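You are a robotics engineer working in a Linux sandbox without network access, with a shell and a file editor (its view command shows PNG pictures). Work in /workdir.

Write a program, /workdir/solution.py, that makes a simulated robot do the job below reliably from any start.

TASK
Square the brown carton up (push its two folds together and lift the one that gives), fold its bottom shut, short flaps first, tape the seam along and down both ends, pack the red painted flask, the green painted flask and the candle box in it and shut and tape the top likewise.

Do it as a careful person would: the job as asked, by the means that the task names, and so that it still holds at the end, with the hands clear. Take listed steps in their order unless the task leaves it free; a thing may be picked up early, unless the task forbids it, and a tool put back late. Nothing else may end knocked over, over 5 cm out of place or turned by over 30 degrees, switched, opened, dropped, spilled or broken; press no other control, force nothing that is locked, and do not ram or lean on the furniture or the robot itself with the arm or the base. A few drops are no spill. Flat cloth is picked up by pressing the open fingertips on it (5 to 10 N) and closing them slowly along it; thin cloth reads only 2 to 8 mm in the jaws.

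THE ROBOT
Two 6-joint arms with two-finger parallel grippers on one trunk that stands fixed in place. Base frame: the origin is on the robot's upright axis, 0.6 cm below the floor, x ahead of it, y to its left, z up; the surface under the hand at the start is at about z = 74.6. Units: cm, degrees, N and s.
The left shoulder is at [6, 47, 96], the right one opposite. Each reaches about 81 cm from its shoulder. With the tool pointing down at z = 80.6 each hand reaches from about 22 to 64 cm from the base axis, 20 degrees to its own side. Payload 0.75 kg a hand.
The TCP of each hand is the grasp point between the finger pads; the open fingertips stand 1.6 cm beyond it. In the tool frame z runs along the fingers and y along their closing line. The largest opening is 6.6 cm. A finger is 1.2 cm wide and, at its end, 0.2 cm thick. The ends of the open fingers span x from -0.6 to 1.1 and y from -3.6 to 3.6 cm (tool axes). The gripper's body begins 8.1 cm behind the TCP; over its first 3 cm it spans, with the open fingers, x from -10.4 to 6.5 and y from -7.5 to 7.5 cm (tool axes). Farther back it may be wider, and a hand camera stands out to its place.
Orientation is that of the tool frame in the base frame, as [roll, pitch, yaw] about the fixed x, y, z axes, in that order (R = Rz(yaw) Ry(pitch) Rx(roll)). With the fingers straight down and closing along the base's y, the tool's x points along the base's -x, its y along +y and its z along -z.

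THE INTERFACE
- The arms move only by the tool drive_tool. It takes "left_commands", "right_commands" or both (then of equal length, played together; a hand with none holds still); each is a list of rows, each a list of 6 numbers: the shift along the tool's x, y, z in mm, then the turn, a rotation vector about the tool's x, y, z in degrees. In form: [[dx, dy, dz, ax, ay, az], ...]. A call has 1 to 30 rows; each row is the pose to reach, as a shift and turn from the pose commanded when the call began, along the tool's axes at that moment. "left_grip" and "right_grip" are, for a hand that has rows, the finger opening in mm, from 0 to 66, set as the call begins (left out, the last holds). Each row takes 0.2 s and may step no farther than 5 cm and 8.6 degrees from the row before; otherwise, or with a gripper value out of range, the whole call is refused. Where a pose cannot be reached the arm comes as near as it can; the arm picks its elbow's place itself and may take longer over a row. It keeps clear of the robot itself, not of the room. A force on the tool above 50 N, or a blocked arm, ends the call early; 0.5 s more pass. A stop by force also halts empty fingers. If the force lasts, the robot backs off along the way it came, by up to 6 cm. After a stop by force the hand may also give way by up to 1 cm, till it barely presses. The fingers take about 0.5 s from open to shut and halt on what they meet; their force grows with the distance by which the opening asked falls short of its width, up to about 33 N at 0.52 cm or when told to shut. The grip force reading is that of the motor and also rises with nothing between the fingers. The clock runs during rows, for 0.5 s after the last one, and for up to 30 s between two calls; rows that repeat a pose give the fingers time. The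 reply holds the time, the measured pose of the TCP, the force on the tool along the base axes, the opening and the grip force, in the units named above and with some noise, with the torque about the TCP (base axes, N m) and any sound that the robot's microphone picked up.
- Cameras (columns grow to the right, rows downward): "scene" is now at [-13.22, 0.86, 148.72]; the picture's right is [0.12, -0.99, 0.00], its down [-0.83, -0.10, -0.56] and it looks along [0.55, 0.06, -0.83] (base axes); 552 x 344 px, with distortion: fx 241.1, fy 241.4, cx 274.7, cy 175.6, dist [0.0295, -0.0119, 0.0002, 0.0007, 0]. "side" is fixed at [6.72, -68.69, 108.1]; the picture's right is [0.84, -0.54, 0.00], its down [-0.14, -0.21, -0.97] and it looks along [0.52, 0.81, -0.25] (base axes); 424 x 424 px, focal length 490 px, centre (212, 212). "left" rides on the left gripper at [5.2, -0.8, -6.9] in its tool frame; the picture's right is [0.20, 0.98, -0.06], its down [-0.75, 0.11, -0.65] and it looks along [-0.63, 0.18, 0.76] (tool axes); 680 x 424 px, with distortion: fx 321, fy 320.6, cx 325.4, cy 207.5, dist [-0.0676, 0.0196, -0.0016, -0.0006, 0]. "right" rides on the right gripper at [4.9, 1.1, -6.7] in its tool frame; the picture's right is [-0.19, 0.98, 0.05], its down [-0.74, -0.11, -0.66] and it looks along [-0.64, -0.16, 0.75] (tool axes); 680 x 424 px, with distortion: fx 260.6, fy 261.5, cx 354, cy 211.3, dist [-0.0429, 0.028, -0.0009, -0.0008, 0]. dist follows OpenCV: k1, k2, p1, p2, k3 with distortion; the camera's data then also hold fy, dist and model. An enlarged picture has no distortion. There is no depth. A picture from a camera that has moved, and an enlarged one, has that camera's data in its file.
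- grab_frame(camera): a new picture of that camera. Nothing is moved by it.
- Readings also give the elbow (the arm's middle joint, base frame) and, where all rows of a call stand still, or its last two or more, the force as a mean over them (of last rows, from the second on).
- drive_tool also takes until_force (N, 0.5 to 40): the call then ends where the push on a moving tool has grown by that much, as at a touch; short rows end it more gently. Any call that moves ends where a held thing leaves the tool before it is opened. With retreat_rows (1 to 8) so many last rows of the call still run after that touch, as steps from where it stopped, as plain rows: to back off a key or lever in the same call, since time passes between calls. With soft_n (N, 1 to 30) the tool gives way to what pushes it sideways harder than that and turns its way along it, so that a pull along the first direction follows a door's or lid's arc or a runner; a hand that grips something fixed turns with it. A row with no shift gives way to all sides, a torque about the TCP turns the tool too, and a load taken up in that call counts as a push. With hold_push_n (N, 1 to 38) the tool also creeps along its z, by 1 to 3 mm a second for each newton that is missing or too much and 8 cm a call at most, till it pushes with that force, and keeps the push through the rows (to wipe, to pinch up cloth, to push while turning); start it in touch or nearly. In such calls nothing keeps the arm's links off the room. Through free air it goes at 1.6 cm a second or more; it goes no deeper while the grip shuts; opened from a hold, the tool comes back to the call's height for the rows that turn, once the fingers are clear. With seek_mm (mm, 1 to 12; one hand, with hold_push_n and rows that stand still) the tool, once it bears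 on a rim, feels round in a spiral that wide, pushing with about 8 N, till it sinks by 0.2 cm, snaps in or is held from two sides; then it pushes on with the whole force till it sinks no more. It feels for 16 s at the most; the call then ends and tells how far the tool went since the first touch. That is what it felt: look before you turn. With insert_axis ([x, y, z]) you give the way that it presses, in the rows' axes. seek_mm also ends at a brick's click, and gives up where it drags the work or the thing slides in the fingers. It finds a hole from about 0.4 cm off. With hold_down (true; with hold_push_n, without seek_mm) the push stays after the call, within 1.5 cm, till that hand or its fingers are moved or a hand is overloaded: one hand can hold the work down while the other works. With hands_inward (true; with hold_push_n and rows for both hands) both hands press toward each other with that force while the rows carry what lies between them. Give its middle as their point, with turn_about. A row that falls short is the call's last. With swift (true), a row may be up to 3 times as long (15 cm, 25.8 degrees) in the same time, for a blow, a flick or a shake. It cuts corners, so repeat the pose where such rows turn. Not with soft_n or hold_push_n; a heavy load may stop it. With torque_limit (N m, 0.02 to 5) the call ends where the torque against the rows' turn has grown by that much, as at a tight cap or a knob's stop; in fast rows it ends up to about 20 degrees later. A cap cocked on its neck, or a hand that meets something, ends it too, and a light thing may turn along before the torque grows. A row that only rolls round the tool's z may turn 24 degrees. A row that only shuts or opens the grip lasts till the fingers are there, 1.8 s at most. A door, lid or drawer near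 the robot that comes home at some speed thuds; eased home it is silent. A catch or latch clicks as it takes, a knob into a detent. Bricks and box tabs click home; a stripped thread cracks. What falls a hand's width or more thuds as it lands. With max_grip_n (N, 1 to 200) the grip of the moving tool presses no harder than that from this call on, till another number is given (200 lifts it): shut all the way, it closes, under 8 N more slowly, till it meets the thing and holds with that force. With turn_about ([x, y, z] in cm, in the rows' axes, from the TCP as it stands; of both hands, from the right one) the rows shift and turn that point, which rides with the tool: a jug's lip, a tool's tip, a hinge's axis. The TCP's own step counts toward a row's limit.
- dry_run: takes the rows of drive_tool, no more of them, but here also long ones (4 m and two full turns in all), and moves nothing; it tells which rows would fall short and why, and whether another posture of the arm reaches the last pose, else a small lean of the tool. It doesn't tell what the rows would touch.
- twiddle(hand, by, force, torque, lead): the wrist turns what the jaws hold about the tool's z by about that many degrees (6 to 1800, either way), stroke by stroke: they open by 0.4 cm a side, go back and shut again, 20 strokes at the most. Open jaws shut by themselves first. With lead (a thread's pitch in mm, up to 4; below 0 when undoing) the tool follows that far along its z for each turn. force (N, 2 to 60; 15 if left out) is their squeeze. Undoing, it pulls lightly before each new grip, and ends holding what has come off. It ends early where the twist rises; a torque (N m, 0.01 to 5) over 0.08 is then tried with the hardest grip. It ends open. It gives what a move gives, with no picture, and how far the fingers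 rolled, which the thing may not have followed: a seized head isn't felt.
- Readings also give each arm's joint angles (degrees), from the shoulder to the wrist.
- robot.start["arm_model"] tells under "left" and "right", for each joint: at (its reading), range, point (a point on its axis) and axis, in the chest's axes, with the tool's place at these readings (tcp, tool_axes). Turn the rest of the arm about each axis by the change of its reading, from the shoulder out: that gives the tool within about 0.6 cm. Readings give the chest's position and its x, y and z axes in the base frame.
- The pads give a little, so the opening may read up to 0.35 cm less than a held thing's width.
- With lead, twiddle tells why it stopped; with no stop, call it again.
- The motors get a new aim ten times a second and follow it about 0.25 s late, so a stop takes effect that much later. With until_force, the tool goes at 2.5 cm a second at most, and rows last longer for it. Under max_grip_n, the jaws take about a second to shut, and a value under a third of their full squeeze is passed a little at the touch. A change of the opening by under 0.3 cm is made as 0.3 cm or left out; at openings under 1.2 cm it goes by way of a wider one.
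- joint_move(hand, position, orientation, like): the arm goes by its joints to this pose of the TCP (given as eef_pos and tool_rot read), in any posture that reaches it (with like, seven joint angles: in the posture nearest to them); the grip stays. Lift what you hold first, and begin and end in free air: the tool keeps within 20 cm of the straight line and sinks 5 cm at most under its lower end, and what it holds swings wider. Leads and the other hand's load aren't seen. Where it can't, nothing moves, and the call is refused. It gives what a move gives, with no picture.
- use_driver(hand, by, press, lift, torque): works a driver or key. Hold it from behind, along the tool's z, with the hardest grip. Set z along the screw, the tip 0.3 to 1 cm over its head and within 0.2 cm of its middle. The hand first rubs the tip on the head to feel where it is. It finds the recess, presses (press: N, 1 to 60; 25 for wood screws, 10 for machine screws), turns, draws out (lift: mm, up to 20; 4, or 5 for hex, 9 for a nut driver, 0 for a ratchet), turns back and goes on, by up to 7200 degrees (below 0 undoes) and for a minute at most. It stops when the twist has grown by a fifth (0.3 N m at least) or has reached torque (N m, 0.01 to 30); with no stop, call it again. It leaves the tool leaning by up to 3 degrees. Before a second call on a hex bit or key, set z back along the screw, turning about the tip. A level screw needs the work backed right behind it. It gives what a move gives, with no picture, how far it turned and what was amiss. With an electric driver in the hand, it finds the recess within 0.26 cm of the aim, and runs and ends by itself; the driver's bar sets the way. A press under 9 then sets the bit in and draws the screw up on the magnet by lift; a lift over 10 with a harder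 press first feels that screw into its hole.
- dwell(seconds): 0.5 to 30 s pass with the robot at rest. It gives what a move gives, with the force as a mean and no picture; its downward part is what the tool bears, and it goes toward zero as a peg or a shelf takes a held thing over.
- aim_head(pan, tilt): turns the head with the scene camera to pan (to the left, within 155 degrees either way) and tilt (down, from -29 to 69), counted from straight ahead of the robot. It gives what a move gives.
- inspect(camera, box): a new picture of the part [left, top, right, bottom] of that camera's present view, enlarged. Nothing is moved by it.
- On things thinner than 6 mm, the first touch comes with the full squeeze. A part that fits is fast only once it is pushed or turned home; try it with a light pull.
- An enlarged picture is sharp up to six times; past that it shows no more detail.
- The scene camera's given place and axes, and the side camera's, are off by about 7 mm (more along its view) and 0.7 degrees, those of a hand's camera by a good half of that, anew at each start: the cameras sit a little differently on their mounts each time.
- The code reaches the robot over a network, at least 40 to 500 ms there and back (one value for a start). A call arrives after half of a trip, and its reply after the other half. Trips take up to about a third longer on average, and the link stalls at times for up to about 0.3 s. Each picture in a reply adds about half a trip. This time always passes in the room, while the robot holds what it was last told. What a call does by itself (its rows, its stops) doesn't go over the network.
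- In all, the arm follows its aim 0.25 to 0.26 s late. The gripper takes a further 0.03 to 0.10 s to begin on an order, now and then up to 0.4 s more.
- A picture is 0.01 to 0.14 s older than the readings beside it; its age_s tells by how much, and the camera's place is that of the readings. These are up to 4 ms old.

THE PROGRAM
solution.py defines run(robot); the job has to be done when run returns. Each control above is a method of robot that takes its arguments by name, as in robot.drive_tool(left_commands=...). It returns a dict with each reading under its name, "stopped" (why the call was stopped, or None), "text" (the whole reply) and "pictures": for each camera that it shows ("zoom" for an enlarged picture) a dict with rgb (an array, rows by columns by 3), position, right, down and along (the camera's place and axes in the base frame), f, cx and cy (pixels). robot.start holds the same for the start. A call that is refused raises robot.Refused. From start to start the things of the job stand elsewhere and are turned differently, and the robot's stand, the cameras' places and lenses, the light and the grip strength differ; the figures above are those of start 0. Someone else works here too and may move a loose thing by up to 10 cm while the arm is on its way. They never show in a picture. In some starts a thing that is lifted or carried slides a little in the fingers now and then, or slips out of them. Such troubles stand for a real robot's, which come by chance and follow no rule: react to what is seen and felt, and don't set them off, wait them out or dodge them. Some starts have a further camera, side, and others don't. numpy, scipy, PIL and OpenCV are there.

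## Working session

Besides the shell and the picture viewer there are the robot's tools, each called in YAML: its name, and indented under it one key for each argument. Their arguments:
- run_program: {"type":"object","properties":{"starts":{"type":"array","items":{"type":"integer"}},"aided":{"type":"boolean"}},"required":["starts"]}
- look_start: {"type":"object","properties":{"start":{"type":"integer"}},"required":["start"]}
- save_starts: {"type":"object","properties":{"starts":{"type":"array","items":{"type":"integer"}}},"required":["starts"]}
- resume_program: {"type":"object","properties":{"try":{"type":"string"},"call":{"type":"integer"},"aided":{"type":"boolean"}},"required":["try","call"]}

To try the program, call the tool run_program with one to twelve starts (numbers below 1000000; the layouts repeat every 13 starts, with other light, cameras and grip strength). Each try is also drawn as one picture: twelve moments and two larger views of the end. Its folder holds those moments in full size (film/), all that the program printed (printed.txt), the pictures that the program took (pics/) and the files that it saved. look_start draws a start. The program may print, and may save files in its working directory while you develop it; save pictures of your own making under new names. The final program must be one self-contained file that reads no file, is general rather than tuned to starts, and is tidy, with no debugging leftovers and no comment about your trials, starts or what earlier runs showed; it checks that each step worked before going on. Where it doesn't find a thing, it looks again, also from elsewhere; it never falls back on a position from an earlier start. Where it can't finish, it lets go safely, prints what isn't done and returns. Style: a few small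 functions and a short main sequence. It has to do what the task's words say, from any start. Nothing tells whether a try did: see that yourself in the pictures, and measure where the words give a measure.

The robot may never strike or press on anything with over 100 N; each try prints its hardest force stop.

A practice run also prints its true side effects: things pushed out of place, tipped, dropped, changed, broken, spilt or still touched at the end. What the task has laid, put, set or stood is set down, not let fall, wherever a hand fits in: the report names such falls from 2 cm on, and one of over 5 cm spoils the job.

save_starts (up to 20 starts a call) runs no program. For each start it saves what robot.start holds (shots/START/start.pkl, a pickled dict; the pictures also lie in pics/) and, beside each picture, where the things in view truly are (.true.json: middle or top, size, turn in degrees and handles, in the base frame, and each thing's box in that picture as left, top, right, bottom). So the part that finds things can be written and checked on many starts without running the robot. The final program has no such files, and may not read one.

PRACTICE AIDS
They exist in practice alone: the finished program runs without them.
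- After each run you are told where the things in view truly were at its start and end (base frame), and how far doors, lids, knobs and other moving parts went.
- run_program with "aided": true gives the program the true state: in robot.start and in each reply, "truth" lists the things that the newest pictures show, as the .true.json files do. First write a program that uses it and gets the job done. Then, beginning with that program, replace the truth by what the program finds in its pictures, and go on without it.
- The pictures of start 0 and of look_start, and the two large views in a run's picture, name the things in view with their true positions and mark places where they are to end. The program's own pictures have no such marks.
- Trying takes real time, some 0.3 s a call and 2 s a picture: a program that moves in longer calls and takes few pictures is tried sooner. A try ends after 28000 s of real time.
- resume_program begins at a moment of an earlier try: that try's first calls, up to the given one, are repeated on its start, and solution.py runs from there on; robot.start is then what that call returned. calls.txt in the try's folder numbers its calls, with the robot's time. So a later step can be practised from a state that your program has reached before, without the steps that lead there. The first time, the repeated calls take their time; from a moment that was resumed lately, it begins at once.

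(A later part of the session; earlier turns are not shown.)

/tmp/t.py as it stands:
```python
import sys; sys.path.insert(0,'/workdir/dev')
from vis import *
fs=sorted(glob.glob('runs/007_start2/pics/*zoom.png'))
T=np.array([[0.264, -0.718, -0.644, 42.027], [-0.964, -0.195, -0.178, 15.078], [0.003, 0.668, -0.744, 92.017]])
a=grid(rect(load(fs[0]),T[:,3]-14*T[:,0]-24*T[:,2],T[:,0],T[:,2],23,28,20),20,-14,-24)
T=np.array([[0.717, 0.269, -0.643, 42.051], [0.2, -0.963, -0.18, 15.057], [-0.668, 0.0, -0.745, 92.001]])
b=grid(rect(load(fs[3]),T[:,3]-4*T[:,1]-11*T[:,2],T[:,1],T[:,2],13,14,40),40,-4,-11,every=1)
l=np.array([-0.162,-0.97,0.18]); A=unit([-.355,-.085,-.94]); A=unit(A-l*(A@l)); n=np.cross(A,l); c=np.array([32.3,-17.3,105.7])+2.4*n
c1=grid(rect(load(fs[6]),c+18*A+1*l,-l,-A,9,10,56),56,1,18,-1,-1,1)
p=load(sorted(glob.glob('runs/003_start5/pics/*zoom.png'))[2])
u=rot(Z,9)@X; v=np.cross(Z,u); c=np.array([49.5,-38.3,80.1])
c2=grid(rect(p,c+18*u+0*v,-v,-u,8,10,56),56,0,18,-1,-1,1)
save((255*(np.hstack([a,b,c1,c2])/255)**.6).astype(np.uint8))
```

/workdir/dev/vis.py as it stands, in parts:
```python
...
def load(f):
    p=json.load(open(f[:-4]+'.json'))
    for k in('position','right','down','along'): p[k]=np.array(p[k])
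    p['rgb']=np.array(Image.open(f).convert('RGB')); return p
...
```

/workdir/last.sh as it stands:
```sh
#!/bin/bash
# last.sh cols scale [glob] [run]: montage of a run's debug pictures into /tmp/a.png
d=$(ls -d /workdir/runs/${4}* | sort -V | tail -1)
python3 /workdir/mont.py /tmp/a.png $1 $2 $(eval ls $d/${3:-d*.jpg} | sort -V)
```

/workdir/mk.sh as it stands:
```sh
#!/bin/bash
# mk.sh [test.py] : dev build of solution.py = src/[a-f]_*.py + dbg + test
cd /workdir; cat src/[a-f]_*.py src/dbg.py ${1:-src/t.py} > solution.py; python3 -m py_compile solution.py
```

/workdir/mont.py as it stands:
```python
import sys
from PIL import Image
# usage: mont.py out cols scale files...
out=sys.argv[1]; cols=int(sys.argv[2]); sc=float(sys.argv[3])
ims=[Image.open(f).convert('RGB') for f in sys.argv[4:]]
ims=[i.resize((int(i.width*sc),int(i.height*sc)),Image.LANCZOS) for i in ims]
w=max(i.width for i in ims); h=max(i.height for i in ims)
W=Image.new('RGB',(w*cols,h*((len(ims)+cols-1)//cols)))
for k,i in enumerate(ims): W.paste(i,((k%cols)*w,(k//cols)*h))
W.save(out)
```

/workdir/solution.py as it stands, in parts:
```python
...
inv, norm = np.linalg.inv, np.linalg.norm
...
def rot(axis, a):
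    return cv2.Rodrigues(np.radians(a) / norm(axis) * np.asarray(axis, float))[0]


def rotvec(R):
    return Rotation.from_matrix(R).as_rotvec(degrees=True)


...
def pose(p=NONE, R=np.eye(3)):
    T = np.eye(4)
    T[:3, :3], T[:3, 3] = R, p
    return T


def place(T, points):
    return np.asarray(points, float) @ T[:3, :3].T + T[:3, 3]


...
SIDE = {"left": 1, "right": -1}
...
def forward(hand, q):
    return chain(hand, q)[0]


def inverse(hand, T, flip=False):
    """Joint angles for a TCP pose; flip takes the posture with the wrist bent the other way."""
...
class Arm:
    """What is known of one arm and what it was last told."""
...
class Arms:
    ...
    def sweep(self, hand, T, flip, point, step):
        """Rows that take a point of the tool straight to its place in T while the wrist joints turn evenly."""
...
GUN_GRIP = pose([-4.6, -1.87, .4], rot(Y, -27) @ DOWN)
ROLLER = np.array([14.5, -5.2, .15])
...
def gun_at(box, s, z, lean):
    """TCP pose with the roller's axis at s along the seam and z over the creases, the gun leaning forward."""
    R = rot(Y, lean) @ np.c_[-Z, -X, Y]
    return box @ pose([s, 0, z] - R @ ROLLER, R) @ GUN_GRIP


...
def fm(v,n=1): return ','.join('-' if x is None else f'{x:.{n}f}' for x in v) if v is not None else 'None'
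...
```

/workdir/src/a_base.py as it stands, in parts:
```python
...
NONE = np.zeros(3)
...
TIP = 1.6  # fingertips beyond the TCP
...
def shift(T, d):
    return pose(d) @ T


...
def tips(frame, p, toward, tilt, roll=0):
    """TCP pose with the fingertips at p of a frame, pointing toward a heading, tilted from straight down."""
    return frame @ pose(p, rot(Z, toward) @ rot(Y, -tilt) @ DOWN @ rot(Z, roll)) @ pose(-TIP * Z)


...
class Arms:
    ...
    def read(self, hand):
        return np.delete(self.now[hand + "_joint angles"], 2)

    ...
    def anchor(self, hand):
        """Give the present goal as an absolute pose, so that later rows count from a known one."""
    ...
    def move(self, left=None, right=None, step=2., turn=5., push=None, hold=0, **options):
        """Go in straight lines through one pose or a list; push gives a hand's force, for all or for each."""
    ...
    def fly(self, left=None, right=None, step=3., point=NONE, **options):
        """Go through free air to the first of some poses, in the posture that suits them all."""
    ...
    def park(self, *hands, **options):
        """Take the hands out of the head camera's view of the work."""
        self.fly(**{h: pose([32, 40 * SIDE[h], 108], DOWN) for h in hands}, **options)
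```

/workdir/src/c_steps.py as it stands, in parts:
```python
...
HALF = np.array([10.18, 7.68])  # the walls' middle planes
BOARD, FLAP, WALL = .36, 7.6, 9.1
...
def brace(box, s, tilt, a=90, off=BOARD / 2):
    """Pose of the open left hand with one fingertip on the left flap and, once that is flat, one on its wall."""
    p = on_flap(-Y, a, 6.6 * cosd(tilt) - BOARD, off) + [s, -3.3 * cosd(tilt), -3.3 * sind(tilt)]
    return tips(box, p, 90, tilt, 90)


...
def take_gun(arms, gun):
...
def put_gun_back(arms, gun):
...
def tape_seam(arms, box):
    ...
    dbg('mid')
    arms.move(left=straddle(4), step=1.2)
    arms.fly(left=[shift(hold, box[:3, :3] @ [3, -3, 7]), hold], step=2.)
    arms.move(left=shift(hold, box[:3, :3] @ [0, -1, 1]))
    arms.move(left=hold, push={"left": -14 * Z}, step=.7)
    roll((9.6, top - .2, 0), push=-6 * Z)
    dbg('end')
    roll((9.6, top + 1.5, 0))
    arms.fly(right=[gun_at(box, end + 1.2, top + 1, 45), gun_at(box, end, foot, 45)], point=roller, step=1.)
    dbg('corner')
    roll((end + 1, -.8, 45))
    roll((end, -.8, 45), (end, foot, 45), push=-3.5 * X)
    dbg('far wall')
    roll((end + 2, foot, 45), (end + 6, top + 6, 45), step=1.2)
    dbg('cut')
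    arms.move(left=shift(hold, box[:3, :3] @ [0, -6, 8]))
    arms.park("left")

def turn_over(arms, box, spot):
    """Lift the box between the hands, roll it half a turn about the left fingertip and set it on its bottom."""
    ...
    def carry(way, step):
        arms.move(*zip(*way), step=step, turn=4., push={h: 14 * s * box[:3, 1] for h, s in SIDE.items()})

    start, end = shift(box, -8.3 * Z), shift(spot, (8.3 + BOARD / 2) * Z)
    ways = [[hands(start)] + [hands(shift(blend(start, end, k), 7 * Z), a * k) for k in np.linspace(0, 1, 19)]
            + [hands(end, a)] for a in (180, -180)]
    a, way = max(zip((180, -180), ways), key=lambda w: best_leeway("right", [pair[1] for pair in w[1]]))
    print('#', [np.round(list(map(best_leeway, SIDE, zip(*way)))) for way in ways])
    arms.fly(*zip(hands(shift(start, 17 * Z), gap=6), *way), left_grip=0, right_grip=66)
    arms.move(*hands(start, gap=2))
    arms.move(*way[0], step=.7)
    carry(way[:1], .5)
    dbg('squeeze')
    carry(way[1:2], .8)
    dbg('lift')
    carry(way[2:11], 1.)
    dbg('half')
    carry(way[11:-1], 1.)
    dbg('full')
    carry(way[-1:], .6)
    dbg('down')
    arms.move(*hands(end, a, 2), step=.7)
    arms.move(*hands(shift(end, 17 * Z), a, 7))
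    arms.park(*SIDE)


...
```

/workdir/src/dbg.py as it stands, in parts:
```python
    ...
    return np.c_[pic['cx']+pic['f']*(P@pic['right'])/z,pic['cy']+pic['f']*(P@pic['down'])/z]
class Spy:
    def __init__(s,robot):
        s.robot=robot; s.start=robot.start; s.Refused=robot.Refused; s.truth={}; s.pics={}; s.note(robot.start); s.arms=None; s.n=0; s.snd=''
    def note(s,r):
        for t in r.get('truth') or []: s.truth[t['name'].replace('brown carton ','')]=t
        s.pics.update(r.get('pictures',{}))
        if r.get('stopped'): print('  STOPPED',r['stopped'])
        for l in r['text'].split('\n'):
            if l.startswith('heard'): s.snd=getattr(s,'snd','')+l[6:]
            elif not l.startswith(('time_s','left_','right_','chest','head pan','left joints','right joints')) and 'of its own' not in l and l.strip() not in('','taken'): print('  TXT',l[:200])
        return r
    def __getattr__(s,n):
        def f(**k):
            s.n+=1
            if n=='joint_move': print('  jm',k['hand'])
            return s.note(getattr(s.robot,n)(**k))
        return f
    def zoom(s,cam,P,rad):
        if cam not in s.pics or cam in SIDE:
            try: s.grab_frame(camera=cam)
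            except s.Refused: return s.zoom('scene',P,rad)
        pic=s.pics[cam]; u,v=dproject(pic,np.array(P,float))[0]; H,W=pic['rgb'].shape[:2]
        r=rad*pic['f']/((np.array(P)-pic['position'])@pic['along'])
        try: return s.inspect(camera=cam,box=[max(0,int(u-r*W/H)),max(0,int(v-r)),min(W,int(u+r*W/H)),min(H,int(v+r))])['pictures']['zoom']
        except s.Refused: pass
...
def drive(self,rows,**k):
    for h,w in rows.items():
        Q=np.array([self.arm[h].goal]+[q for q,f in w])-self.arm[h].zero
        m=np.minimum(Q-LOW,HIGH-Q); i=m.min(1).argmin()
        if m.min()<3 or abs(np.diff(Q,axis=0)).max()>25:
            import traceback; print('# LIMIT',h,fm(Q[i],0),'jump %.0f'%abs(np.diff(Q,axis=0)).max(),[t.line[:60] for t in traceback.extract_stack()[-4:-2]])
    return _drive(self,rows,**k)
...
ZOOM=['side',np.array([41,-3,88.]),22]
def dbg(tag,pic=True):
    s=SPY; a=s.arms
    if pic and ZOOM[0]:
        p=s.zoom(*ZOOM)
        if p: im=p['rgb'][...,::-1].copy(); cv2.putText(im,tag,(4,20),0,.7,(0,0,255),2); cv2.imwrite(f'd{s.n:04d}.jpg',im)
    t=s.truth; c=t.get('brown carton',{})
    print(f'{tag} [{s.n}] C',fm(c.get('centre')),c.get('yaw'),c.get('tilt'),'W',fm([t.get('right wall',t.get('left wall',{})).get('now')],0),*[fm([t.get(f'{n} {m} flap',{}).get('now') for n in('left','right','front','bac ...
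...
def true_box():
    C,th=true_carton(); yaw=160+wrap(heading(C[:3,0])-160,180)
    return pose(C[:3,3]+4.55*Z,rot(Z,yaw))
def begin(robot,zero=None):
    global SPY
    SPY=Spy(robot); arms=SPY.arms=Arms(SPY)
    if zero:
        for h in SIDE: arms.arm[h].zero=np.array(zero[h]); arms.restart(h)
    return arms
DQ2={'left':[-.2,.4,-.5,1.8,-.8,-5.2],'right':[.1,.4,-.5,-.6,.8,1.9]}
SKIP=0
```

```bash
cd /workdir && cat > /tmp/k1.py <<'EOF'
import runpy,numpy as np
G=runpy.run_path('/workdir/solution.py'); globals().update(G)
for sp,az in(([41,-3.3],160),([41,-3.3],170),([41,-3.3],180),([38,-3.3],160),([41,-8],160),([41,-8],150)):
  for zz in(91.6,84.2):
    box=pose(sp+[zz],rot(Z,az)); print(sp,az,zz)
    for p in[(-11.6,-4.4,-35),(-11.6,2.6,-35),(-9.4,1.2,0),(9.6,1.2,0),(12.8,2.4,45),(11.6,-4.4,45)]:
        print('   ',p,fm(inverse('right',gun_at(box,*p)),0))
    break
box=pose([40.4,-2.5,91.6],rot(Z,158.6))
class A(Arms):
    def __init__(s): s.arm={h:Arm(h) for h in SIDE}
a=A(); a.arm['right'].goal=inverse('right',gun_at(box,9.6,2.9,0))
w=a.sweep('right',gun_at(box,12.8,2.4,45),True,place(inv(GUN_GRIP),ROLLER),1.)
for q,f in w[::8]:
    M=(inv(box)@forward('right',q)@inv(GUN_GRIP))[:3,:3]@np.c_[-Z,-X,Y].T
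    print(fm(q,0),fm(rotvec(M),0))
EOF
python3 /tmp/k1.py
```

```text
[41, -3.3] 160 91.6
    (-11.6, -4.4, -35) 16,66,13,64,76,146
    (-11.6, 2.6, -35) 16,60,13,63,79,152
    (-9.4, 1.2, 0) 29,21,70,53,47,116
    (9.6, 1.2, 0) 52,2,97,42,25,132
    (12.8, 2.4, 45) 90,5,103,-82,37,-134
    (11.6, -4.4, 45) 88,9,111,-100,36,-112
[41, -3.3] 170 91.6
    (-11.6, -4.4, -35) 18,67,13,66,83,142
    (-11.6, 2.6, -35) 18,61,13,66,85,147
    (-9.4, 1.2, 0) 28,31,55,55,59,114
    (9.6, 1.2, 0) 46,3,96,56,37,113
    (12.8, 2.4, 45) 86,-6,115,-88,25,-132
    (11.6, -4.4, 45) 84,0,123,-118,26,-99
[41, -3.3] 180 91.6
    (-11.6, -4.4, -35) 21,68,13,68,89,138
    (-11.6, 2.6, -35) 21,62,13,68,91,143
    (-9.4, 1.2, 0) 28,44,31,55,73,117
    (9.6, 1.2, 0) 42,5,93,61,49,103
    (12.8, 2.4, 45) 80,-15,125,-96,9,-129
    (11.6, -4.4, 45) 77,-8,133,-157,17,-68
[38, -3.3] 160 91.6
    (-11.6, -4.4, -35) 17,50,44,68,70,132
    (-11.6, 2.6, -35) 17,53,26,64,76,147
    (-9.4, 1.2, 0) 31,16,78,55,44,114
    (9.6, 1.2, 0) 55,-1,101,37,22,139
    (12.8, 2.4, 45) 94,5,102,-81,42,-133
    (11.6, -4.4, 45) 92,9,111,-97,40,-113
[41, -8] 160 91.6
    (-11.6, -4.4, -35) 11,58,28,67,77,137
    (-11.6, 2.6, -35) 11,59,13,65,83,150
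    (-9.4, 1.2, 0) 23,17,77,57,50,109
    (9.6, 1.2, 0) 47,-4,104,50,28,123
    (12.8, 2.4, 45) 90,-3,113,-84,37,-130
    (11.6, -4.4, 45) 87,2,121,-104,36,-108
[41, -8] 150 91.6
    (-11.6, -4.4, -35) 9,40,63,72,64,124
    (-11.6, 2.6, -35) 9,38,54,67,69,135
    (-9.4, 1.2, 0) 25,10,87,55,39,114
    (9.6, 1.2, 0) 52,-4,104,23,18,155
    (12.8, 2.4, 45) 91,7,99,-80,48,-132
    (11.6, -4.4, 45) 89,11,108,-92,45,-115
54,1,95,34,24,141 -1,1,0
60,-6,109,50,8,117 -9,10,2
71,-8,115,67,-8,93 -12,21,2
82,-3,112,83,-24,69 -9,34,2
91,8,99,99,-40,46 -0,45,-0
```

```bash
cd /workdir && python3 - <<'EOF'
s=open('src/c_steps.py').read()
s=s.replace('''    arms.fly(right=[gun_at(box, end + 1.2, top + 1, 45), gun_at(box, end, foot, 45)], point=roller, step=1.)
''','''    arms.drive({"right": arms.sweep("right", gun_at(box, end + 1.2, top + 1, 45), True, roller, 1.)})
''')
open('src/c_steps.py','w').write(s)
EOF
cat > src/t2.py <<'EOF'
def run(robot):
    arms=begin(robot,DQ2); table=74.9; fake=hasattr(type(robot),'fake')
    spot=pose([41,-3.3,table],rot(Z,160)); gun=pose([47.0,-41.7,77.8],rot(Z,-9))
    for h in SIDE: arms.anchor(h)
    box=pose([40.4,-2.5,91.6],rot(Z,158.6)) if fake else true_box(); R=box[:3,:3]
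    take_gun(arms,gun)
    def roll(*points, push=NONE, step=.6):
        arms.move(right=[gun_at(box, *p) for p in points], push={"right": box[:3, :3] @ push}, step=step)
    def straddle(z): return tips(box, [6.5, 0, z], 180, 50)
    end, top, foot = HALF[0] + BOARD / 2 + 1.2, BOARD / 2 + 1.2, -4.4
    roller, hold = arms.arm["right"].point, brace(box, 0, 60)
    arms.fly(left=[straddle(11), straddle(0)], left_grip=66)
    arms.move(left=straddle(6.5))
    arms.move(left=straddle(.6), push={"left": -14 * Z}, step=.7)
    arms.fly(right=[gun_at(box, -end - 3, 5, 0), gun_at(box, -end, foot, 0), gun_at(box, 0, top, 0), gun_at(box, 10, top, 0)], step=2.)
    ZOOM[1:]=place(box,[-9,0,1]),9
    for lean in(0,-8,-16,-22,-28):
        roll((-end - 1.5, foot, lean), step=1.2)
        roll((-end, foot, lean), (-end, foot+1, lean), push=4 * X); got=SPY.snd
        dbg(f'wall {lean}')
        if got: break
    roll((-end, -.6, lean), push=4 * X)
    dbg('start wall',0)
    roll((-end - .2, top + 1.2, lean/2), (-9.4, top + 1.2, 0))
    roll((-9.4, top - .2, 0), (0, top - .2, 0), push=-6 * Z)
    dbg('mid',0)
    arms.move(left=straddle(4), step=1.2)
    arms.fly(left=[shift(hold, box[:3, :3] @ [3, -3, 7]), hold], step=2.)
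    arms.move(left=shift(hold, box[:3, :3] @ [0, -1, 1]))
    arms.move(left=hold, push={"left": -14 * Z}, step=.7)
    roll((9.6, top - .2, 0), push=-6 * Z); ZOOM[1:]=place(box,[10,0,0]),9
    dbg('end')
    roll((9.6, top + 1.5, 0))
    arms.drive({"right": arms.sweep("right", gun_at(box, end + 1.2, top + 1, 45), True, roller, 1.)})
    dbg('corner')
    roll((end + 1, -.8, 45))
    roll((end, -.8, 45), (end, foot, 45), push=-3.5 * X)
    dbg('far wall')
    roll((end + 2, foot, 45), (end + 6, top + 6, 45), step=1.2)
    dbg('cut')
    arms.move(left=shift(hold, box[:3, :3] @ [0, -6, 8]))
    arms.park("left"); put_gun_back(arms,gun); arms.park('right'); dbg('taped')
    ZOOM[1:]=place(box,[4,0,-8]),14
    turn_over(arms,box if fake else true_box(),spot); dbg('over'); ZOOM[0]='scene'; dbg('over')
EOF
python3 - <<'EOF'
s=open('/workdir/src/c_steps.py').read()
s=s.replace('''        arms.move(*zip(*way), step=step, turn=4., push={h: 14 * s * box[:3, 1] for h, s in SIDE.items()})
''','''        squeeze = .88 * np.array([place(right, TIP * Z) - place(left, TIP * Z) for left, right in way])
        arms.move(*zip(*way), step=step, turn=4., push={"left": squeeze, "right": -squeeze})
''').replace("    dbg('squeeze')\n","").replace("    dbg('half')\n","").replace("    dbg('full')\n","")
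open('/workdir/src/c_steps.py','w').write(s)
EOF
./mk.sh src/t2.py; python3 fake.py
```

```text
# [array([16.,  4.]), array([16.,  6.])]
```

resume_program:
  try: "044_start2"
  call: 123
  aided: true

```text
start 2: the program crashed; ended at 266 s after 29 calls; force stops 1, the hardest at 50 N; side effects: carton back bottom is still touched; carton front bottom is still touched; tape gun is still touched; picture: runs/047_start2/film.png
truly, at the start (base frame, cm): brown carton middle [45.2, -2.1, 75.1], turned -90.0 degrees; red painted flask middle [49.3, 22.9, 77.1], turned 73.0 degrees; brown carton inside top [41.2, -2.1, 82.8], turned -90.0 degrees; green painted flask middle [41.1, 27.8, 77.1], turned -84.0 degrees; candle box middle [57.5, 23.0, 77.0], turned -122.0 degrees; order tray middle [49.0, 24.3, 75.8], turned -99.0 degrees; brown carton back bottom flap middle [36.7, -17.1, 76.0], turned to 0.0 degrees (shut 90.0, open 0.0); brown carton front bottom flap middle [36.8, -2.1, 75.1], turned to 0.0 degrees (shut 90.0, open 0.0); brown carton left bottom flap middle [37.2, 0.4, 75.8], turned to 0.0 degrees (shut 90.0, open 0.0); brown carton right bottom flap middle [37.1, -19.6, 75.4], turned to -0.0 degrees (shut 90.0, open 0.0); brown carton back wall middle [45.1, -17.1, 76.0], turned to 178.0 degrees (shut 90.0, open 0.0); brown carton left wall middle [45.2, 0.4, 75.8], turned to 2.0 degrees (shut 90.0, open 0.0); brown carton back top flap middle [53.5, -17.2, 76.0], turned to 0.0 degrees (shut 90.0, open 0.0); brown carton left top flap middle [53.2, 0.3, 75.8], turned to 0.0 degrees (shut 90.0, open 0.0); brown carton front top flap middle [53.6, -2.2, 75.1], turned to 0.0 degrees (shut 90.0, open 0.0); checked cloth middle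 [71.2, 49.9, 77.0], its own corners [[78.0, 49.3, 78.0], [76.5, 41.9, 75.1], [77.1, 43.8, 77.8], [67.5, 60.9, 75.0]], 22% lying open
truly, at the end (base frame, cm): brown carton middle [43.4, 4.5, 87.1], turned 159.0 degrees; red painted flask middle [49.3, 22.9, 77.1], turned 73.0 degrees; brown carton inside top [40.7, -2.7, 91.0], turned 159.0 degrees; green painted flask middle [41.1, 27.8, 77.1], turned -84.0 degrees; candle box middle [57.5, 23.0, 77.0], turned -122.0 degrees; brown carton right bottom flap middle [34.4, -0.4, 91.3], turned to 89.6 degrees (shut 90.0, open 0.0); brown carton right wall middle [30.9, 1.1, 87.1], turned to 87.8 degrees (shut 90.0, open 0.0); red tape gun middle [62.0, -10.7, 92.7], turned 165.0 degrees; brown carton back bottom flap middle [38.8, -6.1, 91.8], turned to 87.6 degrees (shut 90.0, open 0.0); brown carton front bottom flap middle [42.1, 0.9, 91.8], turned to 87.3 degrees (shut 90.0, open 0.0); brown carton back wall middle [37.4, -9.6, 87.1], turned to 92.2 degrees (shut 90.0, open 0.0); brown carton left bottom flap middle [46.4, -4.7, 91.3], turned to 89.6 degrees (shut 90.0, open 0.0); brown carton right top flap middle [30.9, 1.1, 79.1], turned to -0.0 degrees (shut 90.0, open 0.0); brown carton left wall middle [49.9, -6.2, 87.1], turned to 87.8 degrees (shut 90.0, open 0.0); brown carton back top flap middle [37.4, -9.6, 78.7], turned to -0.2 degrees (shut 90.0, open 0.0); leaflet middle [81.5, -10.0, 88.2], turned -105.0 degrees
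truly, parts that move: brown carton back bottom flap turns from 90 (shut) to 0 (open) degrees: 0 at the start, -1 to 90.3 on the way, 87.6 at the end; brown carton front bottom flap turns from 90 (shut) to 0 (open) degrees: 0 at the start, 0 to 90.4 on the way, 87.3 at the end; brown carton left bottom flap turns from 90 (shut) to 0 (open) degrees: 0 at the start, 0 to 94.5 on the way, 89.6 at the end; brown carton right bottom flap turns from 90 (shut) to 0 (open) degrees: -0 at the start, -0 to 93.8 on the way, 89.6 at the end; brown carton back wall turns from 90 (shut) to 0 (open) degrees: 178 at the start, 91.9 to 178 on the way, 92.2 at the end; brown carton left wall turns from 90 (shut) to 0 (open) degrees: 2 at the start, 2 to 88.1 on the way, 87.8 at the end; brown carton back top flap turns from 90 (shut) to 0 (open) degrees: 0 at the start, -1 to 0.6 on the way, -0.2 at the end; brown carton left top flap turns from 90 (shut) to 0 (open) degrees: 0 at the start, 0 to 0 on the way, 0 at the end
  jm left
  jm right
wall 0 [18] C 43.2,4.6,87.2 159.0 90 W 88 90,90,90,90 0,-0,1,-0 e-0.1,-0.1,-0.2 e-0.1,-0.0,-0.2 
wall -8 [21] C 43.3,4.5,87.2 159.0 90 W 88 90,90,90,90 0,-0,1,-0 e-0.1,-0.1,-0.2 e-0.0,-0.0,-0.2 
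wall -16 [24] C 43.3,4.5,87.2 159.0 90 W 88 90,90,90,90 0,-0,1,-0 e-0.1,-0.1,-0.2 e-0.1,0.1,-0.3 
wall -22 [27] C 43.3,4.6,87.2 159.0 90 W 88 90,90,90,90 0,-0,1,-0 e-0.1,-0.1,-0.2 e-0.2,0.1,-0.3 
  STOPPED stopped in row 6 (right hand): the force on the tool passed its limit at 50 N (the readings are from after the stop); the commanded pose is now the measured one
  TXT stops so far: 1, the hardest at 50 N
  TXT stopped in row 6 (right hand): the force on the tool passed its limit at 50 N (the readings are from after the stop); the commanded pose is now the measured one
Traceback (most recent call last):
  File "solution.py", line 584, in run
    roll((-end, foot, lean), (-end, foot+1, lean), push=4 * X); got=SPY.snd
    ~~~~^^^^^^^^^^^^^^^^^^^^^^^^^^^^^^^^^^^^^^^^^^^^^^^^^^^^^^
  File "solution.py", line 573, in roll
    arms.move(right=[gun_at(box, *p) for p in points], push={"right": box[:3, :3] @ push}, step=step)
    ~~~~~~~~~^^^^^^^^^^^^^^^^^^^^^^^^^^^^^^^^^^^^^^^^^^^^^^^^^^^^^^^^^^^^^^^^^^^^^^^^^^^^^^^^^^^^^^^^
  File "solution.py", line 228, in move
    self.drive({h: way + way[-1:] * hold for h, way in rows.items()}, **options)
    ~~~~~~~~~~^^^^^^^^^^^^^^^^^^^^^^^^^^^^^^^^^^^^^^^^^^^^^^^^^^^^^^^^^^^^^^^^^^
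  File "solution.py", line 532, in drive
    return _drive(self,rows,**k)
  File "solution.py", line 208, in drive
    raise Failed(f"the arm was stopped: {self.now['stopped']}")
<run_path>.Failed: the arm was stopped: stopped in row 6 (right hand): the force on the tool passed its limit at 50 N (the readings are from after the stop); the commanded pose is now the measured one
```

```bash
cd /workdir && ./last.sh 5 0.6
```

```text
(no output)
```

View /tmp/a.png

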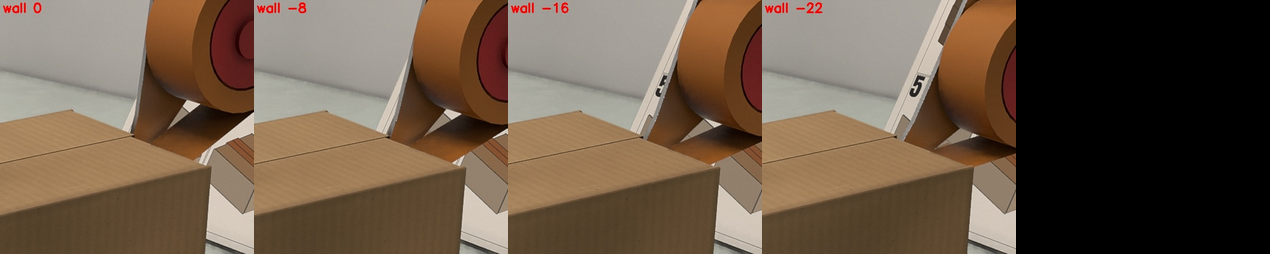

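```bash
cd /workdir && python3 -c "
import cv2
im=cv2.imread('runs/047_start2/film.png'); print(im.shape); H=im.shape[0]
cv2.imwrite('/tmp/a.png',cv2.resize(im[int(H*.55):],None,fx=.8,fy=.8))"; sed -n '136,152p' runs/047_start2/calls.txt | tr '\n' ';'
```

```text
(1000, 1280, 3)
136 240.9 s drive_tool;137 246.4 s drive_tool;138 248.6 s drive_tool;139 250.7 s drive_tool;140 250.8 s grab_frame;141 251.0 s inspect;142 252.9 s drive_tool;143 254.9 s drive_tool;144 255.0 s inspect;145 256.8 s drive_tool;146 258.8 s drive_tool;147 259.0 s inspect;148 260.7 s drive_tool;149 262.7 s drive_tool;150 262.9 s inspect;151 264.7 s drive_tool;152 266.4 s drive_tool;
```

View /tmp/a.png

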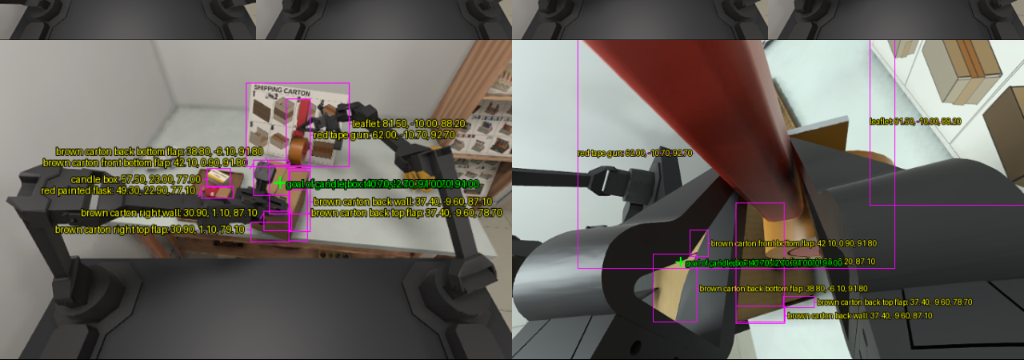

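```bash
cd /workdir && cat > mk.sh <<'EOF'
#!/bin/bash
# mk.sh [test.py] [RUN CALL] : dev build of solution.py = src/[a-f]_*.py + dbg + test (+ arm state of that moment)
cd /workdir; cat src/[a-f]_*.py src/dbg.py ${1:-src/t.py} > solution.py
if [ -n "$3" ]; then python3 - "$2" "$3" >> solution.py <<'PY'
import sys,glob,pickle
f=glob.glob(f'/workdir/runs/{sys.argv[1]}*/states.pkl'); S=pickle.load(open(f[0],'rb')) if f else {}
print(f'BASE={sys.argv[2]}; STATE={S.get(int(sys.argv[2]))!r}')
if int(sys.argv[2]) not in S: print('no state',file=sys.stderr)
PY
fi
python3 -m py_compile solution.py
EOF
python3 - <<'EOF'
s=open('/workdir/src/dbg.py').read()
s=s.replace('''            return s.note(getattr(s.robot,n)(**k))
''','''            r=s.note(getattr(s.robot,n)(**k))
            if s.arms:
                STATES[s.n]=pickle.dumps(({h:vars(a) for h,a in s.arms.arm.items()},{k:vars(v) if hasattr(v,'__dict__') else v for k,v in KEEP.items()}))
                pickle.dump(STATES,open('states.pkl','wb'))
            return r
''').replace("s.arms=None; s.n=0;","s.arms=None; s.n=BASE;").replace("class Spy:","BASE=0; STATE=None; STATES={}; KEEP={}\nclass Spy:")
s=s.replace('''    return arms
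DQ2''','''    if STATE:
        a,k=pickle.loads(STATE); KEEP.update(k)
        for h in SIDE: vars(arms.arm[h]).update(a[h])
    else:
        for h in SIDE: arms.anchor(h)
    return arms
DQ2''')
open('/workdir/src/dbg.py','w').write(s)
s=open('/workdir/src/t2.py').read()
s=s.replace("    for h in SIDE: arms.anchor(h)\n","").replace("    take_gun(arms,gun)\n","    arm = arms.arm['right']; arm.load, arm.middle, arm.point = 5, np.array([-4, 1.9, 2]), place(inv(GUN_GRIP), ROLLER)\n")
s=s.replace("    arms.fly(left=[straddle(11), straddle(0)], left_grip=66)\n    arms.move(left=straddle(6.5))\n","").replace("if fake else true_box(); R=box","; R=box")
a=s.index("    for lean in(0"); b=s.index("    roll((-end - .2, top + 1.2")
s=s[:a]+'''    for lean,F in((0,4),(0,7),(-10,4),(-20,4),(-20,7)):
        roll((-end - 1.5, -.6, lean),(-end - 1.5, -6, lean), step=1.2)
        for z in(-6,-4.5,-3,-1.5,-.3):
            roll((-end, z, lean), push=F * X); print(z,SPY.snd,end=';')
        got=SPY.snd
        dbg(f'wall {lean} {F}',0)
        if got: break
'''+s[b:]
open('/workdir/src/t2.py','w').write(s)
EOF
sed -i '/for h in SIDE: arms.anchor(h)/d' src/t.py src/t_all.py
./mk.sh src/t2.py 047 137
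```

```text
no state
```

resume_program:
  try: "047_start2"
  call: 137
  aided: true

```text
start 2: the program crashed; ended at 322 s after 42 calls; force stops 1, the hardest at 50 N; side effects: order tray was pushed out of place; carton back bottom is still touched; tape gun is still touched; picture: runs/048_start2/film.png
truly, at the start (base frame, cm): brown carton middle [45.2, -2.1, 75.1], turned -90.0 degrees; red painted flask middle [49.3, 22.9, 77.1], turned 73.0 degrees; brown carton inside top [41.2, -2.1, 82.8], turned -90.0 degrees; green painted flask middle [41.1, 27.8, 77.1], turned -84.0 degrees; candle box middle [57.5, 23.0, 77.0], turned -122.0 degrees; order tray middle [49.0, 24.3, 75.8], turned -99.0 degrees; brown carton back bottom flap middle [36.7, -17.1, 76.0], turned to 0.0 degrees (shut 90.0, open 0.0); brown carton front bottom flap middle [36.8, -2.1, 75.1], turned to 0.0 degrees (shut 90.0, open 0.0); brown carton left bottom flap middle [37.2, 0.4, 75.8], turned to 0.0 degrees (shut 90.0, open 0.0); brown carton right bottom flap middle [37.1, -19.6, 75.4], turned to -0.0 degrees (shut 90.0, open 0.0); brown carton back wall middle [45.1, -17.1, 76.0], turned to 178.0 degrees (shut 90.0, open 0.0); brown carton left wall middle [45.2, 0.4, 75.8], turned to 2.0 degrees (shut 90.0, open 0.0); brown carton back top flap middle [53.5, -17.2, 76.0], turned to 0.0 degrees (shut 90.0, open 0.0); brown carton left top flap middle [53.2, 0.3, 75.8], turned to 0.0 degrees (shut 90.0, open 0.0); brown carton front top flap middle [53.6, -2.2, 75.1], turned to 0.0 degrees (shut 90.0, open 0.0); checked cloth middle [71.2, 49.9, 77.0], its own corners [[78.0, 49.3, 78.0], [76.5, 41.9, 75.1], [77.1, 43.8, 77.8], [67.5, 60.9, 75.0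]], 22% lying open
truly, at the end (base frame, cm): brown carton middle [59.3, 9.2, 87.1], turned 96.0 degrees; red painted flask middle [56.6, 30.4, 77.1], turned 53.0 degrees; brown carton inside top [51.7, 8.4, 91.0], turned 96.0 degrees; green painted flask middle [50.5, 37.7, 77.1], turned -104.0 degrees; candle box middle [64.4, 27.7, 77.0], turned -142.0 degrees; brown carton back bottom flap middle [47.8, 7.6, 91.6], turned to 90.3 degrees (shut 90.0, open 0.0); brown carton back wall middle [44.1, 7.2, 87.0], turned to 88.7 degrees (shut 90.0, open 0.0); red tape gun middle [45.5, -4.6, 104.6], turned -88.0 degrees; brown carton left bottom flap middle [52.3, 1.8, 91.2], turned to 90.0 degrees (shut 90.0, open 0.0); brown carton right bottom flap middle [51.1, 14.5, 91.2], turned to 90.0 degrees (shut 90.0, open 0.0); brown carton front bottom flap middle [56.2, 8.9, 93.9], turned to 53.2 degrees (shut 90.0, open 0.0); brown carton right wall middle [50.6, 18.3, 87.0], turned to 91.3 degrees (shut 90.0, open 0.0); brown carton back top flap middle [43.4, 7.1, 78.7], turned to -10.8 degrees (shut 90.0, open 0.0); brown carton right top flap middle [50.6, 18.4, 79.0], turned to -0.8 degrees (shut 90.0, open 0.0); brown carton front top flap middle [59.3, 9.2, 78.7], turned to 1.2 degrees (shut 90.0, open 0.0); order tray middle [56.8, 31.8, 75.8], turned -118.0 degrees
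truly, parts that move: brown carton back bottom flap turns from 90 (shut) to 0 (open) degrees: 0 at the start, 0 to 90.3 on the way, 90.3 at the end; brown carton front bottom flap turns from 90 (shut) to 0 (open) degrees: 0 at the start, 0 to 90.3 on the way, 53.2 at the end; brown carton left bottom flap turns from 90 (shut) to 0 (open) degrees: 0 at the start, 0 to 90 on the way, 90 at the end; brown carton right bottom flap turns from 90 (shut) to 0 (open) degrees: -0 at the start, -0 to 90 on the way, 90 at the end; brown carton back wall turns from 90 (shut) to 0 (open) degrees: 178 at the start, 88.7 to 178 on the way, 88.7 at the end; brown carton left wall turns from 90 (shut) to 0 (open) degrees: 2 at the start, 2 to 91.3 on the way, 91.3 at the end; brown carton back top flap turns from 90 (shut) to 0 (open) degrees: 0 at the start, -15 to 0 on the way, -10.8 at the end; brown carton left top flap turns from 90 (shut) to 0 (open) degrees: 0 at the start, 0 to 1.5 on the way, 1.5 at the end
  jm left
  jm right
-6 ;-4.5 ;-3 ;-1.5 ;-0.3 ;wall 0 4 [148] C 41.8,5.5,87.3 161.0 90 W 88 90,90,90,89 -,-0,1,-0 e-0.1,-0.0,-0.0 e-0.7,0.8,-0.1 
-6 ;-4.5 ;-3 ;-1.5 ;-0.3 ;wall 0 7 [154] C 39.5,6.6,87.1 161.0 90 W 88 90,90,89,89 -,-0,1,-0 e-0.1,0.0,-0.1 e-1.8,1.8,0.1 
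-6 ;-4.5 ;-3 ;-1.5 ;-0.3 ;wall -10 4 [160] C 39.5,6.6,87.1 161.0 90 W 88 90,90,89,89 -,-0,1,-0 e-0.1,0.0,-0.1 e-1.4,1.7,-0.1 
-6 ;-4.5 ;-3 ;-1.5 ;-0.3 ;wall -20 4 [166] C 39.5,6.6,87.1 161.0 90 W 88 90,90,89,89 -,-0,1,-0 e-0.1,0.0,-0.1 e-1.4,1.8,0.1 
-6 ;-4.5 ;-3 ;-1.5 ;-0.3 ;wall -20 7 [172] C 39.4,6.7,87.1 162.0 90 W 88 90,90,90,89 -,-0,1,-0 e-0.1,0.0,-0.1 e-1.8,2.2,-0.2 
mid [174] C 37.7,7.1,87.3 161.0 91 W 88 90,90,90,89 -,-0,1,-0 e-0.1,0.0,-0.0 e2.0,-1.5,-1.0 
  STOPPED stopped in row 8 (left hand): the force on the tool passed its limit at 50 N (the readings are from after the stop); the commanded pose is now the measured one
  TXT stops so far: 1, the hardest at 50 N
  TXT stopped in row 8 (left hand): the force on the tool passed its limit at 50 N (the readings are from after the stop); the commanded pose is now the measured one
Traceback (most recent call last):
  File "solution.py", line 602, in run
    arms.move(left=hold, push={"left": -14 * Z}, step=.7)
    ~~~~~~~~~^^^^^^^^^^^^^^^^^^^^^^^^^^^^^^^^^^^^^^^^^^^^
  File "solution.py", line 228, in move
    self.drive({h: way + way[-1:] * hold for h, way in rows.items()}, **options)
    ~~~~~~~~~~^^^^^^^^^^^^^^^^^^^^^^^^^^^^^^^^^^^^^^^^^^^^^^^^^^^^^^^^^^^^^^^^^^
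  File "solution.py", line 537, in drive
    return _drive(self,rows,**k)
  File "solution.py", line 208, in drive
    raise Failed(f"the arm was stopped: {self.now['stopped']}")
<run_path>.Failed: the arm was stopped: stopped in row 8 (left hand): the force on the tool passed its limit at 50 N (the readings are from after the stop); the commanded pose is now the measured one
```

```bash
cd /workdir && ./last.sh 5 0.6
```

```text
ls: cannot access '/workdir/runs/048_start2/d*.jpg': No such file or directory
Traceback (most recent call last):
  File "/workdir/mont.py", line 7, in <module>
    w=max(i.width for i in ims); h=max(i.height for i in ims)
ValueError: max() iterable argument is empty
```

View /tmp/a.png

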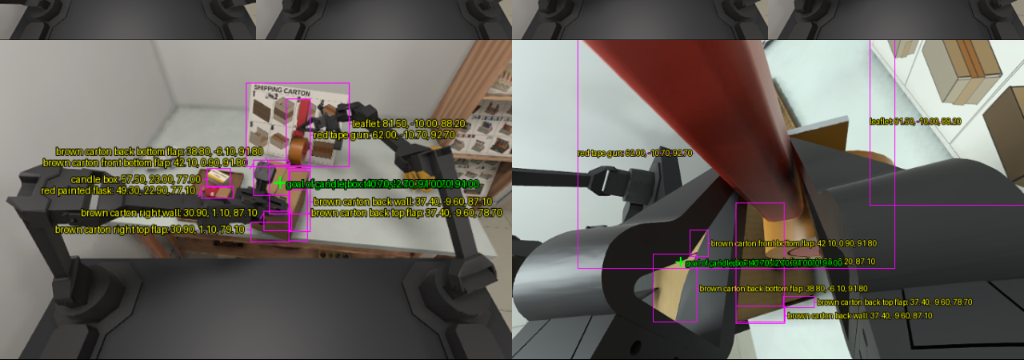

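```bash
cd /workdir && python3 - <<'EOF'
s=open('/workdir/src/t2.py').read()
s=s.replace("def straddle(z): return tips(box, [6.5, 0, z], 180, 50)","def straddle(z,s=6.5): return tips(box, [s, 0, z], 180, 50)")
s=s.replace('arms.move(left=straddle(.6), push={"left": -14 * Z}, step=.7)','arms.move(left=[straddle(6.5),straddle(6.5,-2)]); arms.move(left=straddle(.6,-2), push={"left": -18 * Z}, step=.7)')
s=s.replace("((0,4),(0,7),(-10,4),(-20,4),(-20,7))","((0,4),(-10,4),(-20,4))")
s=s.replace("        if got: break\n","        if got: break\n        if SPY.truth['brown carton']['centre'][0]<42: return\n    else: return\n    arms.move(left=[straddle(6,-2),straddle(6)]); arms.move(left=straddle(.6), push={'left': -14 * Z}, step=.7)\n")
open('/workdir/src/t2.py','w').write(s)
EOF
./mk.sh src/t2.py 047 137
```

```text
no state
```

resume_program:
  try: "047_start2"
  call: 137
  aided: true

```text
start 2: the program crashed; ended at 303 s after 27 calls; force stops 1, the hardest at 50 N; side effects: order tray was pushed out of place; carton back bottom is still touched; tape gun is still touched; picture: runs/049_start2/film.png
truly, at the start (base frame, cm): brown carton middle [45.2, -2.1, 75.1], turned -90.0 degrees; red painted flask middle [49.3, 22.9, 77.1], turned 73.0 degrees; brown carton inside top [41.2, -2.1, 82.8], turned -90.0 degrees; green painted flask middle [41.1, 27.8, 77.1], turned -84.0 degrees; candle box middle [57.5, 23.0, 77.0], turned -122.0 degrees; order tray middle [49.0, 24.3, 75.8], turned -99.0 degrees; brown carton back bottom flap middle [36.7, -17.1, 76.0], turned to 0.0 degrees (shut 90.0, open 0.0); brown carton front bottom flap middle [36.8, -2.1, 75.1], turned to 0.0 degrees (shut 90.0, open 0.0); brown carton left bottom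 flap middle [37.2, 0.4, 75.8], turned to 0.0 degrees (shut 90.0, open 0.0); brown carton right bottom flap middle [37.1, -19.6, 75.4], turned to -0.0 degrees (shut 90.0, open 0.0); brown carton back wall middle [45.1, -17.1, 76.0], turned to 178.0 degrees (shut 90.0, open 0.0); brown carton left wall middle [45.2, 0.4, 75.8], turned to 2.0 degrees (shut 90.0, open 0.0); brown carton back top flap middle [53.5, -17.2, 76.0], turned to 0.0 degrees (shut 90.0, open 0.0); brown carton left top flap middle [53.2, 0.3, 75.8], turned to 0.0 degrees (shut 90.0, open 0.0); brown carton front top flap middle [53.6, -2.2, 75.1], turned to 0.0 degrees (shut 90.0, open 0.0); checked cloth middle [71.2, 49.9, 77.0], its own corners [[78.0, 49.3, 78.0], [76.5, 41.9, 75.1], [77.1, 43.8, 77.8], [67.5, 60.9, 75.0]], 22% lying open
truly, at the end (base frame, cm): brown carton middle [58.5, 7.6, 87.1], turned 97.0 degrees; red painted flask middle [55.1, 29.8, 77.1], turned 57.0 degrees; brown carton inside top [50.8, 6.7, 91.0], turned 97.0 degrees; green painted flask middle [48.5, 36.8, 77.1], turned -101.0 degrees; candle box middle [62.9, 27.6, 77.0], turned -139.0 degrees; brown carton back bottom flap middle [47.0, 6.1, 91.5], turned to 90.0 degrees (shut 90.0, open 0.0); red tape gun middle [45.2, -4.7, 106.6], turned -83.0 degrees; brown carton back wall middle [43.2, 5.7, 86.9], turned to 89.8 degrees (shut 90.0, open 0.0); brown carton left bottom flap middle [51.5, 0.3, 91.2], turned to 89.7 degrees (shut 90.0, open 0.0); brown carton right bottom flap middle [50.1, 13.0, 91.2], turned to 89.7 degrees (shut 90.0, open 0.0); brown carton front bottom flap middle [55.4, 7.2, 94.0], turned to 51.8 degrees (shut 90.0, open 0.0); brown carton right wall middle [49.6, 16.8, 87.0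], turned to 90.2 degrees (shut 90.0, open 0.0); brown carton back top flap middle [42.4, 5.6, 78.6], turned to -13.8 degrees (shut 90.0, open 0.0); brown carton right top flap middle [49.7, 16.9, 79.0], turned to -1.5 degrees (shut 90.0, open 0.0); order tray middle [55.2, 31.3, 75.8], turned -115.0 degrees; leaflet middle [81.5, -10.0, 88.2], turned -105.0 degrees
truly, parts that move: brown carton back bottom flap turns from 90 (shut) to 0 (open) degrees: 0 at the start, 0 to 90.3 on the way, 90 at the end; brown carton front bottom flap turns from 90 (shut) to 0 (open) degrees: 0 at the start, 0 to 90.3 on the way, 51.8 at the end; brown carton left bottom flap turns from 90 (shut) to 0 (open) degrees: 0 at the start, 0 to 89.7 on the way, 89.7 at the end; brown carton right bottom flap turns from 90 (shut) to 0 (open) degrees: -0 at the start, -0 to 90 on the way, 89.7 at the end; brown carton back wall turns from 90 (shut) to 0 (open) degrees: 178 at the start, 89.8 to 178 on the way, 89.8 at the end; brown carton left wall turns from 90 (shut) to 0 (open) degrees: 2 at the start, 2 to 2 on the way, 2 at the end; brown carton back top flap turns from 90 (shut) to 0 (open) degrees: 0 at the start, -14.6 to 0 on the way, -13.8 at the end; brown carton left top flap turns from 90 (shut) to 0 (open) degrees: 0 at the start, 0 to 0 on the way, 0 at the end
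  jm left
  jm right
-6 ;-4.5 ;-3 ;-1.5 ;-0.3 ;wall 0 4 [149] C 43.4,4.5,87.1 158.0 90 W 88 -,90,90,90 -,-0,-,0 e0.2,0.2,-0.2 e0.1,0.1,-0.1 
-6  rip, snap;-4.5  rip, snap;-3  rip, snap;-1.5  rip, snap;-0.3  rip, snap;wall -10 4 [155] C 43.4,4.6,87.1 158.0 90 W 88 -,90,90,90 -,-0,-,0 e0.2,0.2,-0.2 e-0.2,0.1,-0.2  rip, snap
mid [159] C 40.8,5.8,87.1 161.0 90 W 88 -,90,90,90 -,-0,-,-0 e-0.1,0.0,-0.2 e2.4,-2.0,-0.4  rip
  STOPPED stopped in row 8 (left hand): the force on the tool passed its limit at 50 N (the readings are from after the stop); the commanded pose is now the measured one
  TXT stops so far: 1, the hardest at 50 N
  TXT stopped in row 8 (left hand): the force on the tool passed its limit at 50 N (the readings are from after the stop); the commanded pose is now the measured one
Traceback (most recent call last):
  File "solution.py", line 605, in run
    arms.move(left=hold, push={"left": -14 * Z}, step=.7)
    ~~~~~~~~~^^^^^^^^^^^^^^^^^^^^^^^^^^^^^^^^^^^^^^^^^^^^
  File "solution.py", line 228, in move
    self.drive({h: way + way[-1:] * hold for h, way in rows.items()}, **options)
    ~~~~~~~~~~^^^^^^^^^^^^^^^^^^^^^^^^^^^^^^^^^^^^^^^^^^^^^^^^^^^^^^^^^^^^^^^^^^
  File "solution.py", line 537, in drive
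    return _drive(self,rows,**k)
  File "solution.py", line 208, in drive
    raise Failed(f"the arm was stopped: {self.now['stopped']}")
<run_path>.Failed: the arm was stopped: stopped in row 8 (left hand): the force on the tool passed its limit at 50 N (the readings are from after the stop); the commanded pose is now the measured one
```

```bash
cd /workdir && ls runs/049_start2/film; sed -n '155,165p' runs/049_start2/calls.txt | tr '\n' ';'; python3 -c "
import cv2,glob,numpy as np
F=sorted(glob.glob('runs/049_start2/film/*.png'))[-6:]
I=[cv2.imread(f) for f in F]; print(I[0].shape); H,W=I[0].shape[:2]
I=[cv2.resize(i[int(.1*H):int(.65*H),int(.35*W):int(.8*W)],None,fx=1.7,fy=1.7) for i in I]
cv2.imwrite('/tmp/a.png',np.vstack([np.hstack(I[:3]),np.hstack(I[3:])]))"
```

```text
00_241s.png
01_241s.png
02_255s.png
03_255s.png
04_270s.png
05_270s.png
06_284s.png
07_284s.png
08_301s.png
09_301s.png
10_303s.png
11_303s.png
155 274.8 s drive_tool;156 277.5 s drive_tool;157 280.8 s drive_tool;158 284.4 s drive_tool;159 289.2 s drive_tool;160 291.1 s drive_tool;161 297.8 s drive_tool;162 299.1 s drive_tool;163 300.5 s drive_tool;164 302.9 s drive_tool;(400, 640, 3)
```

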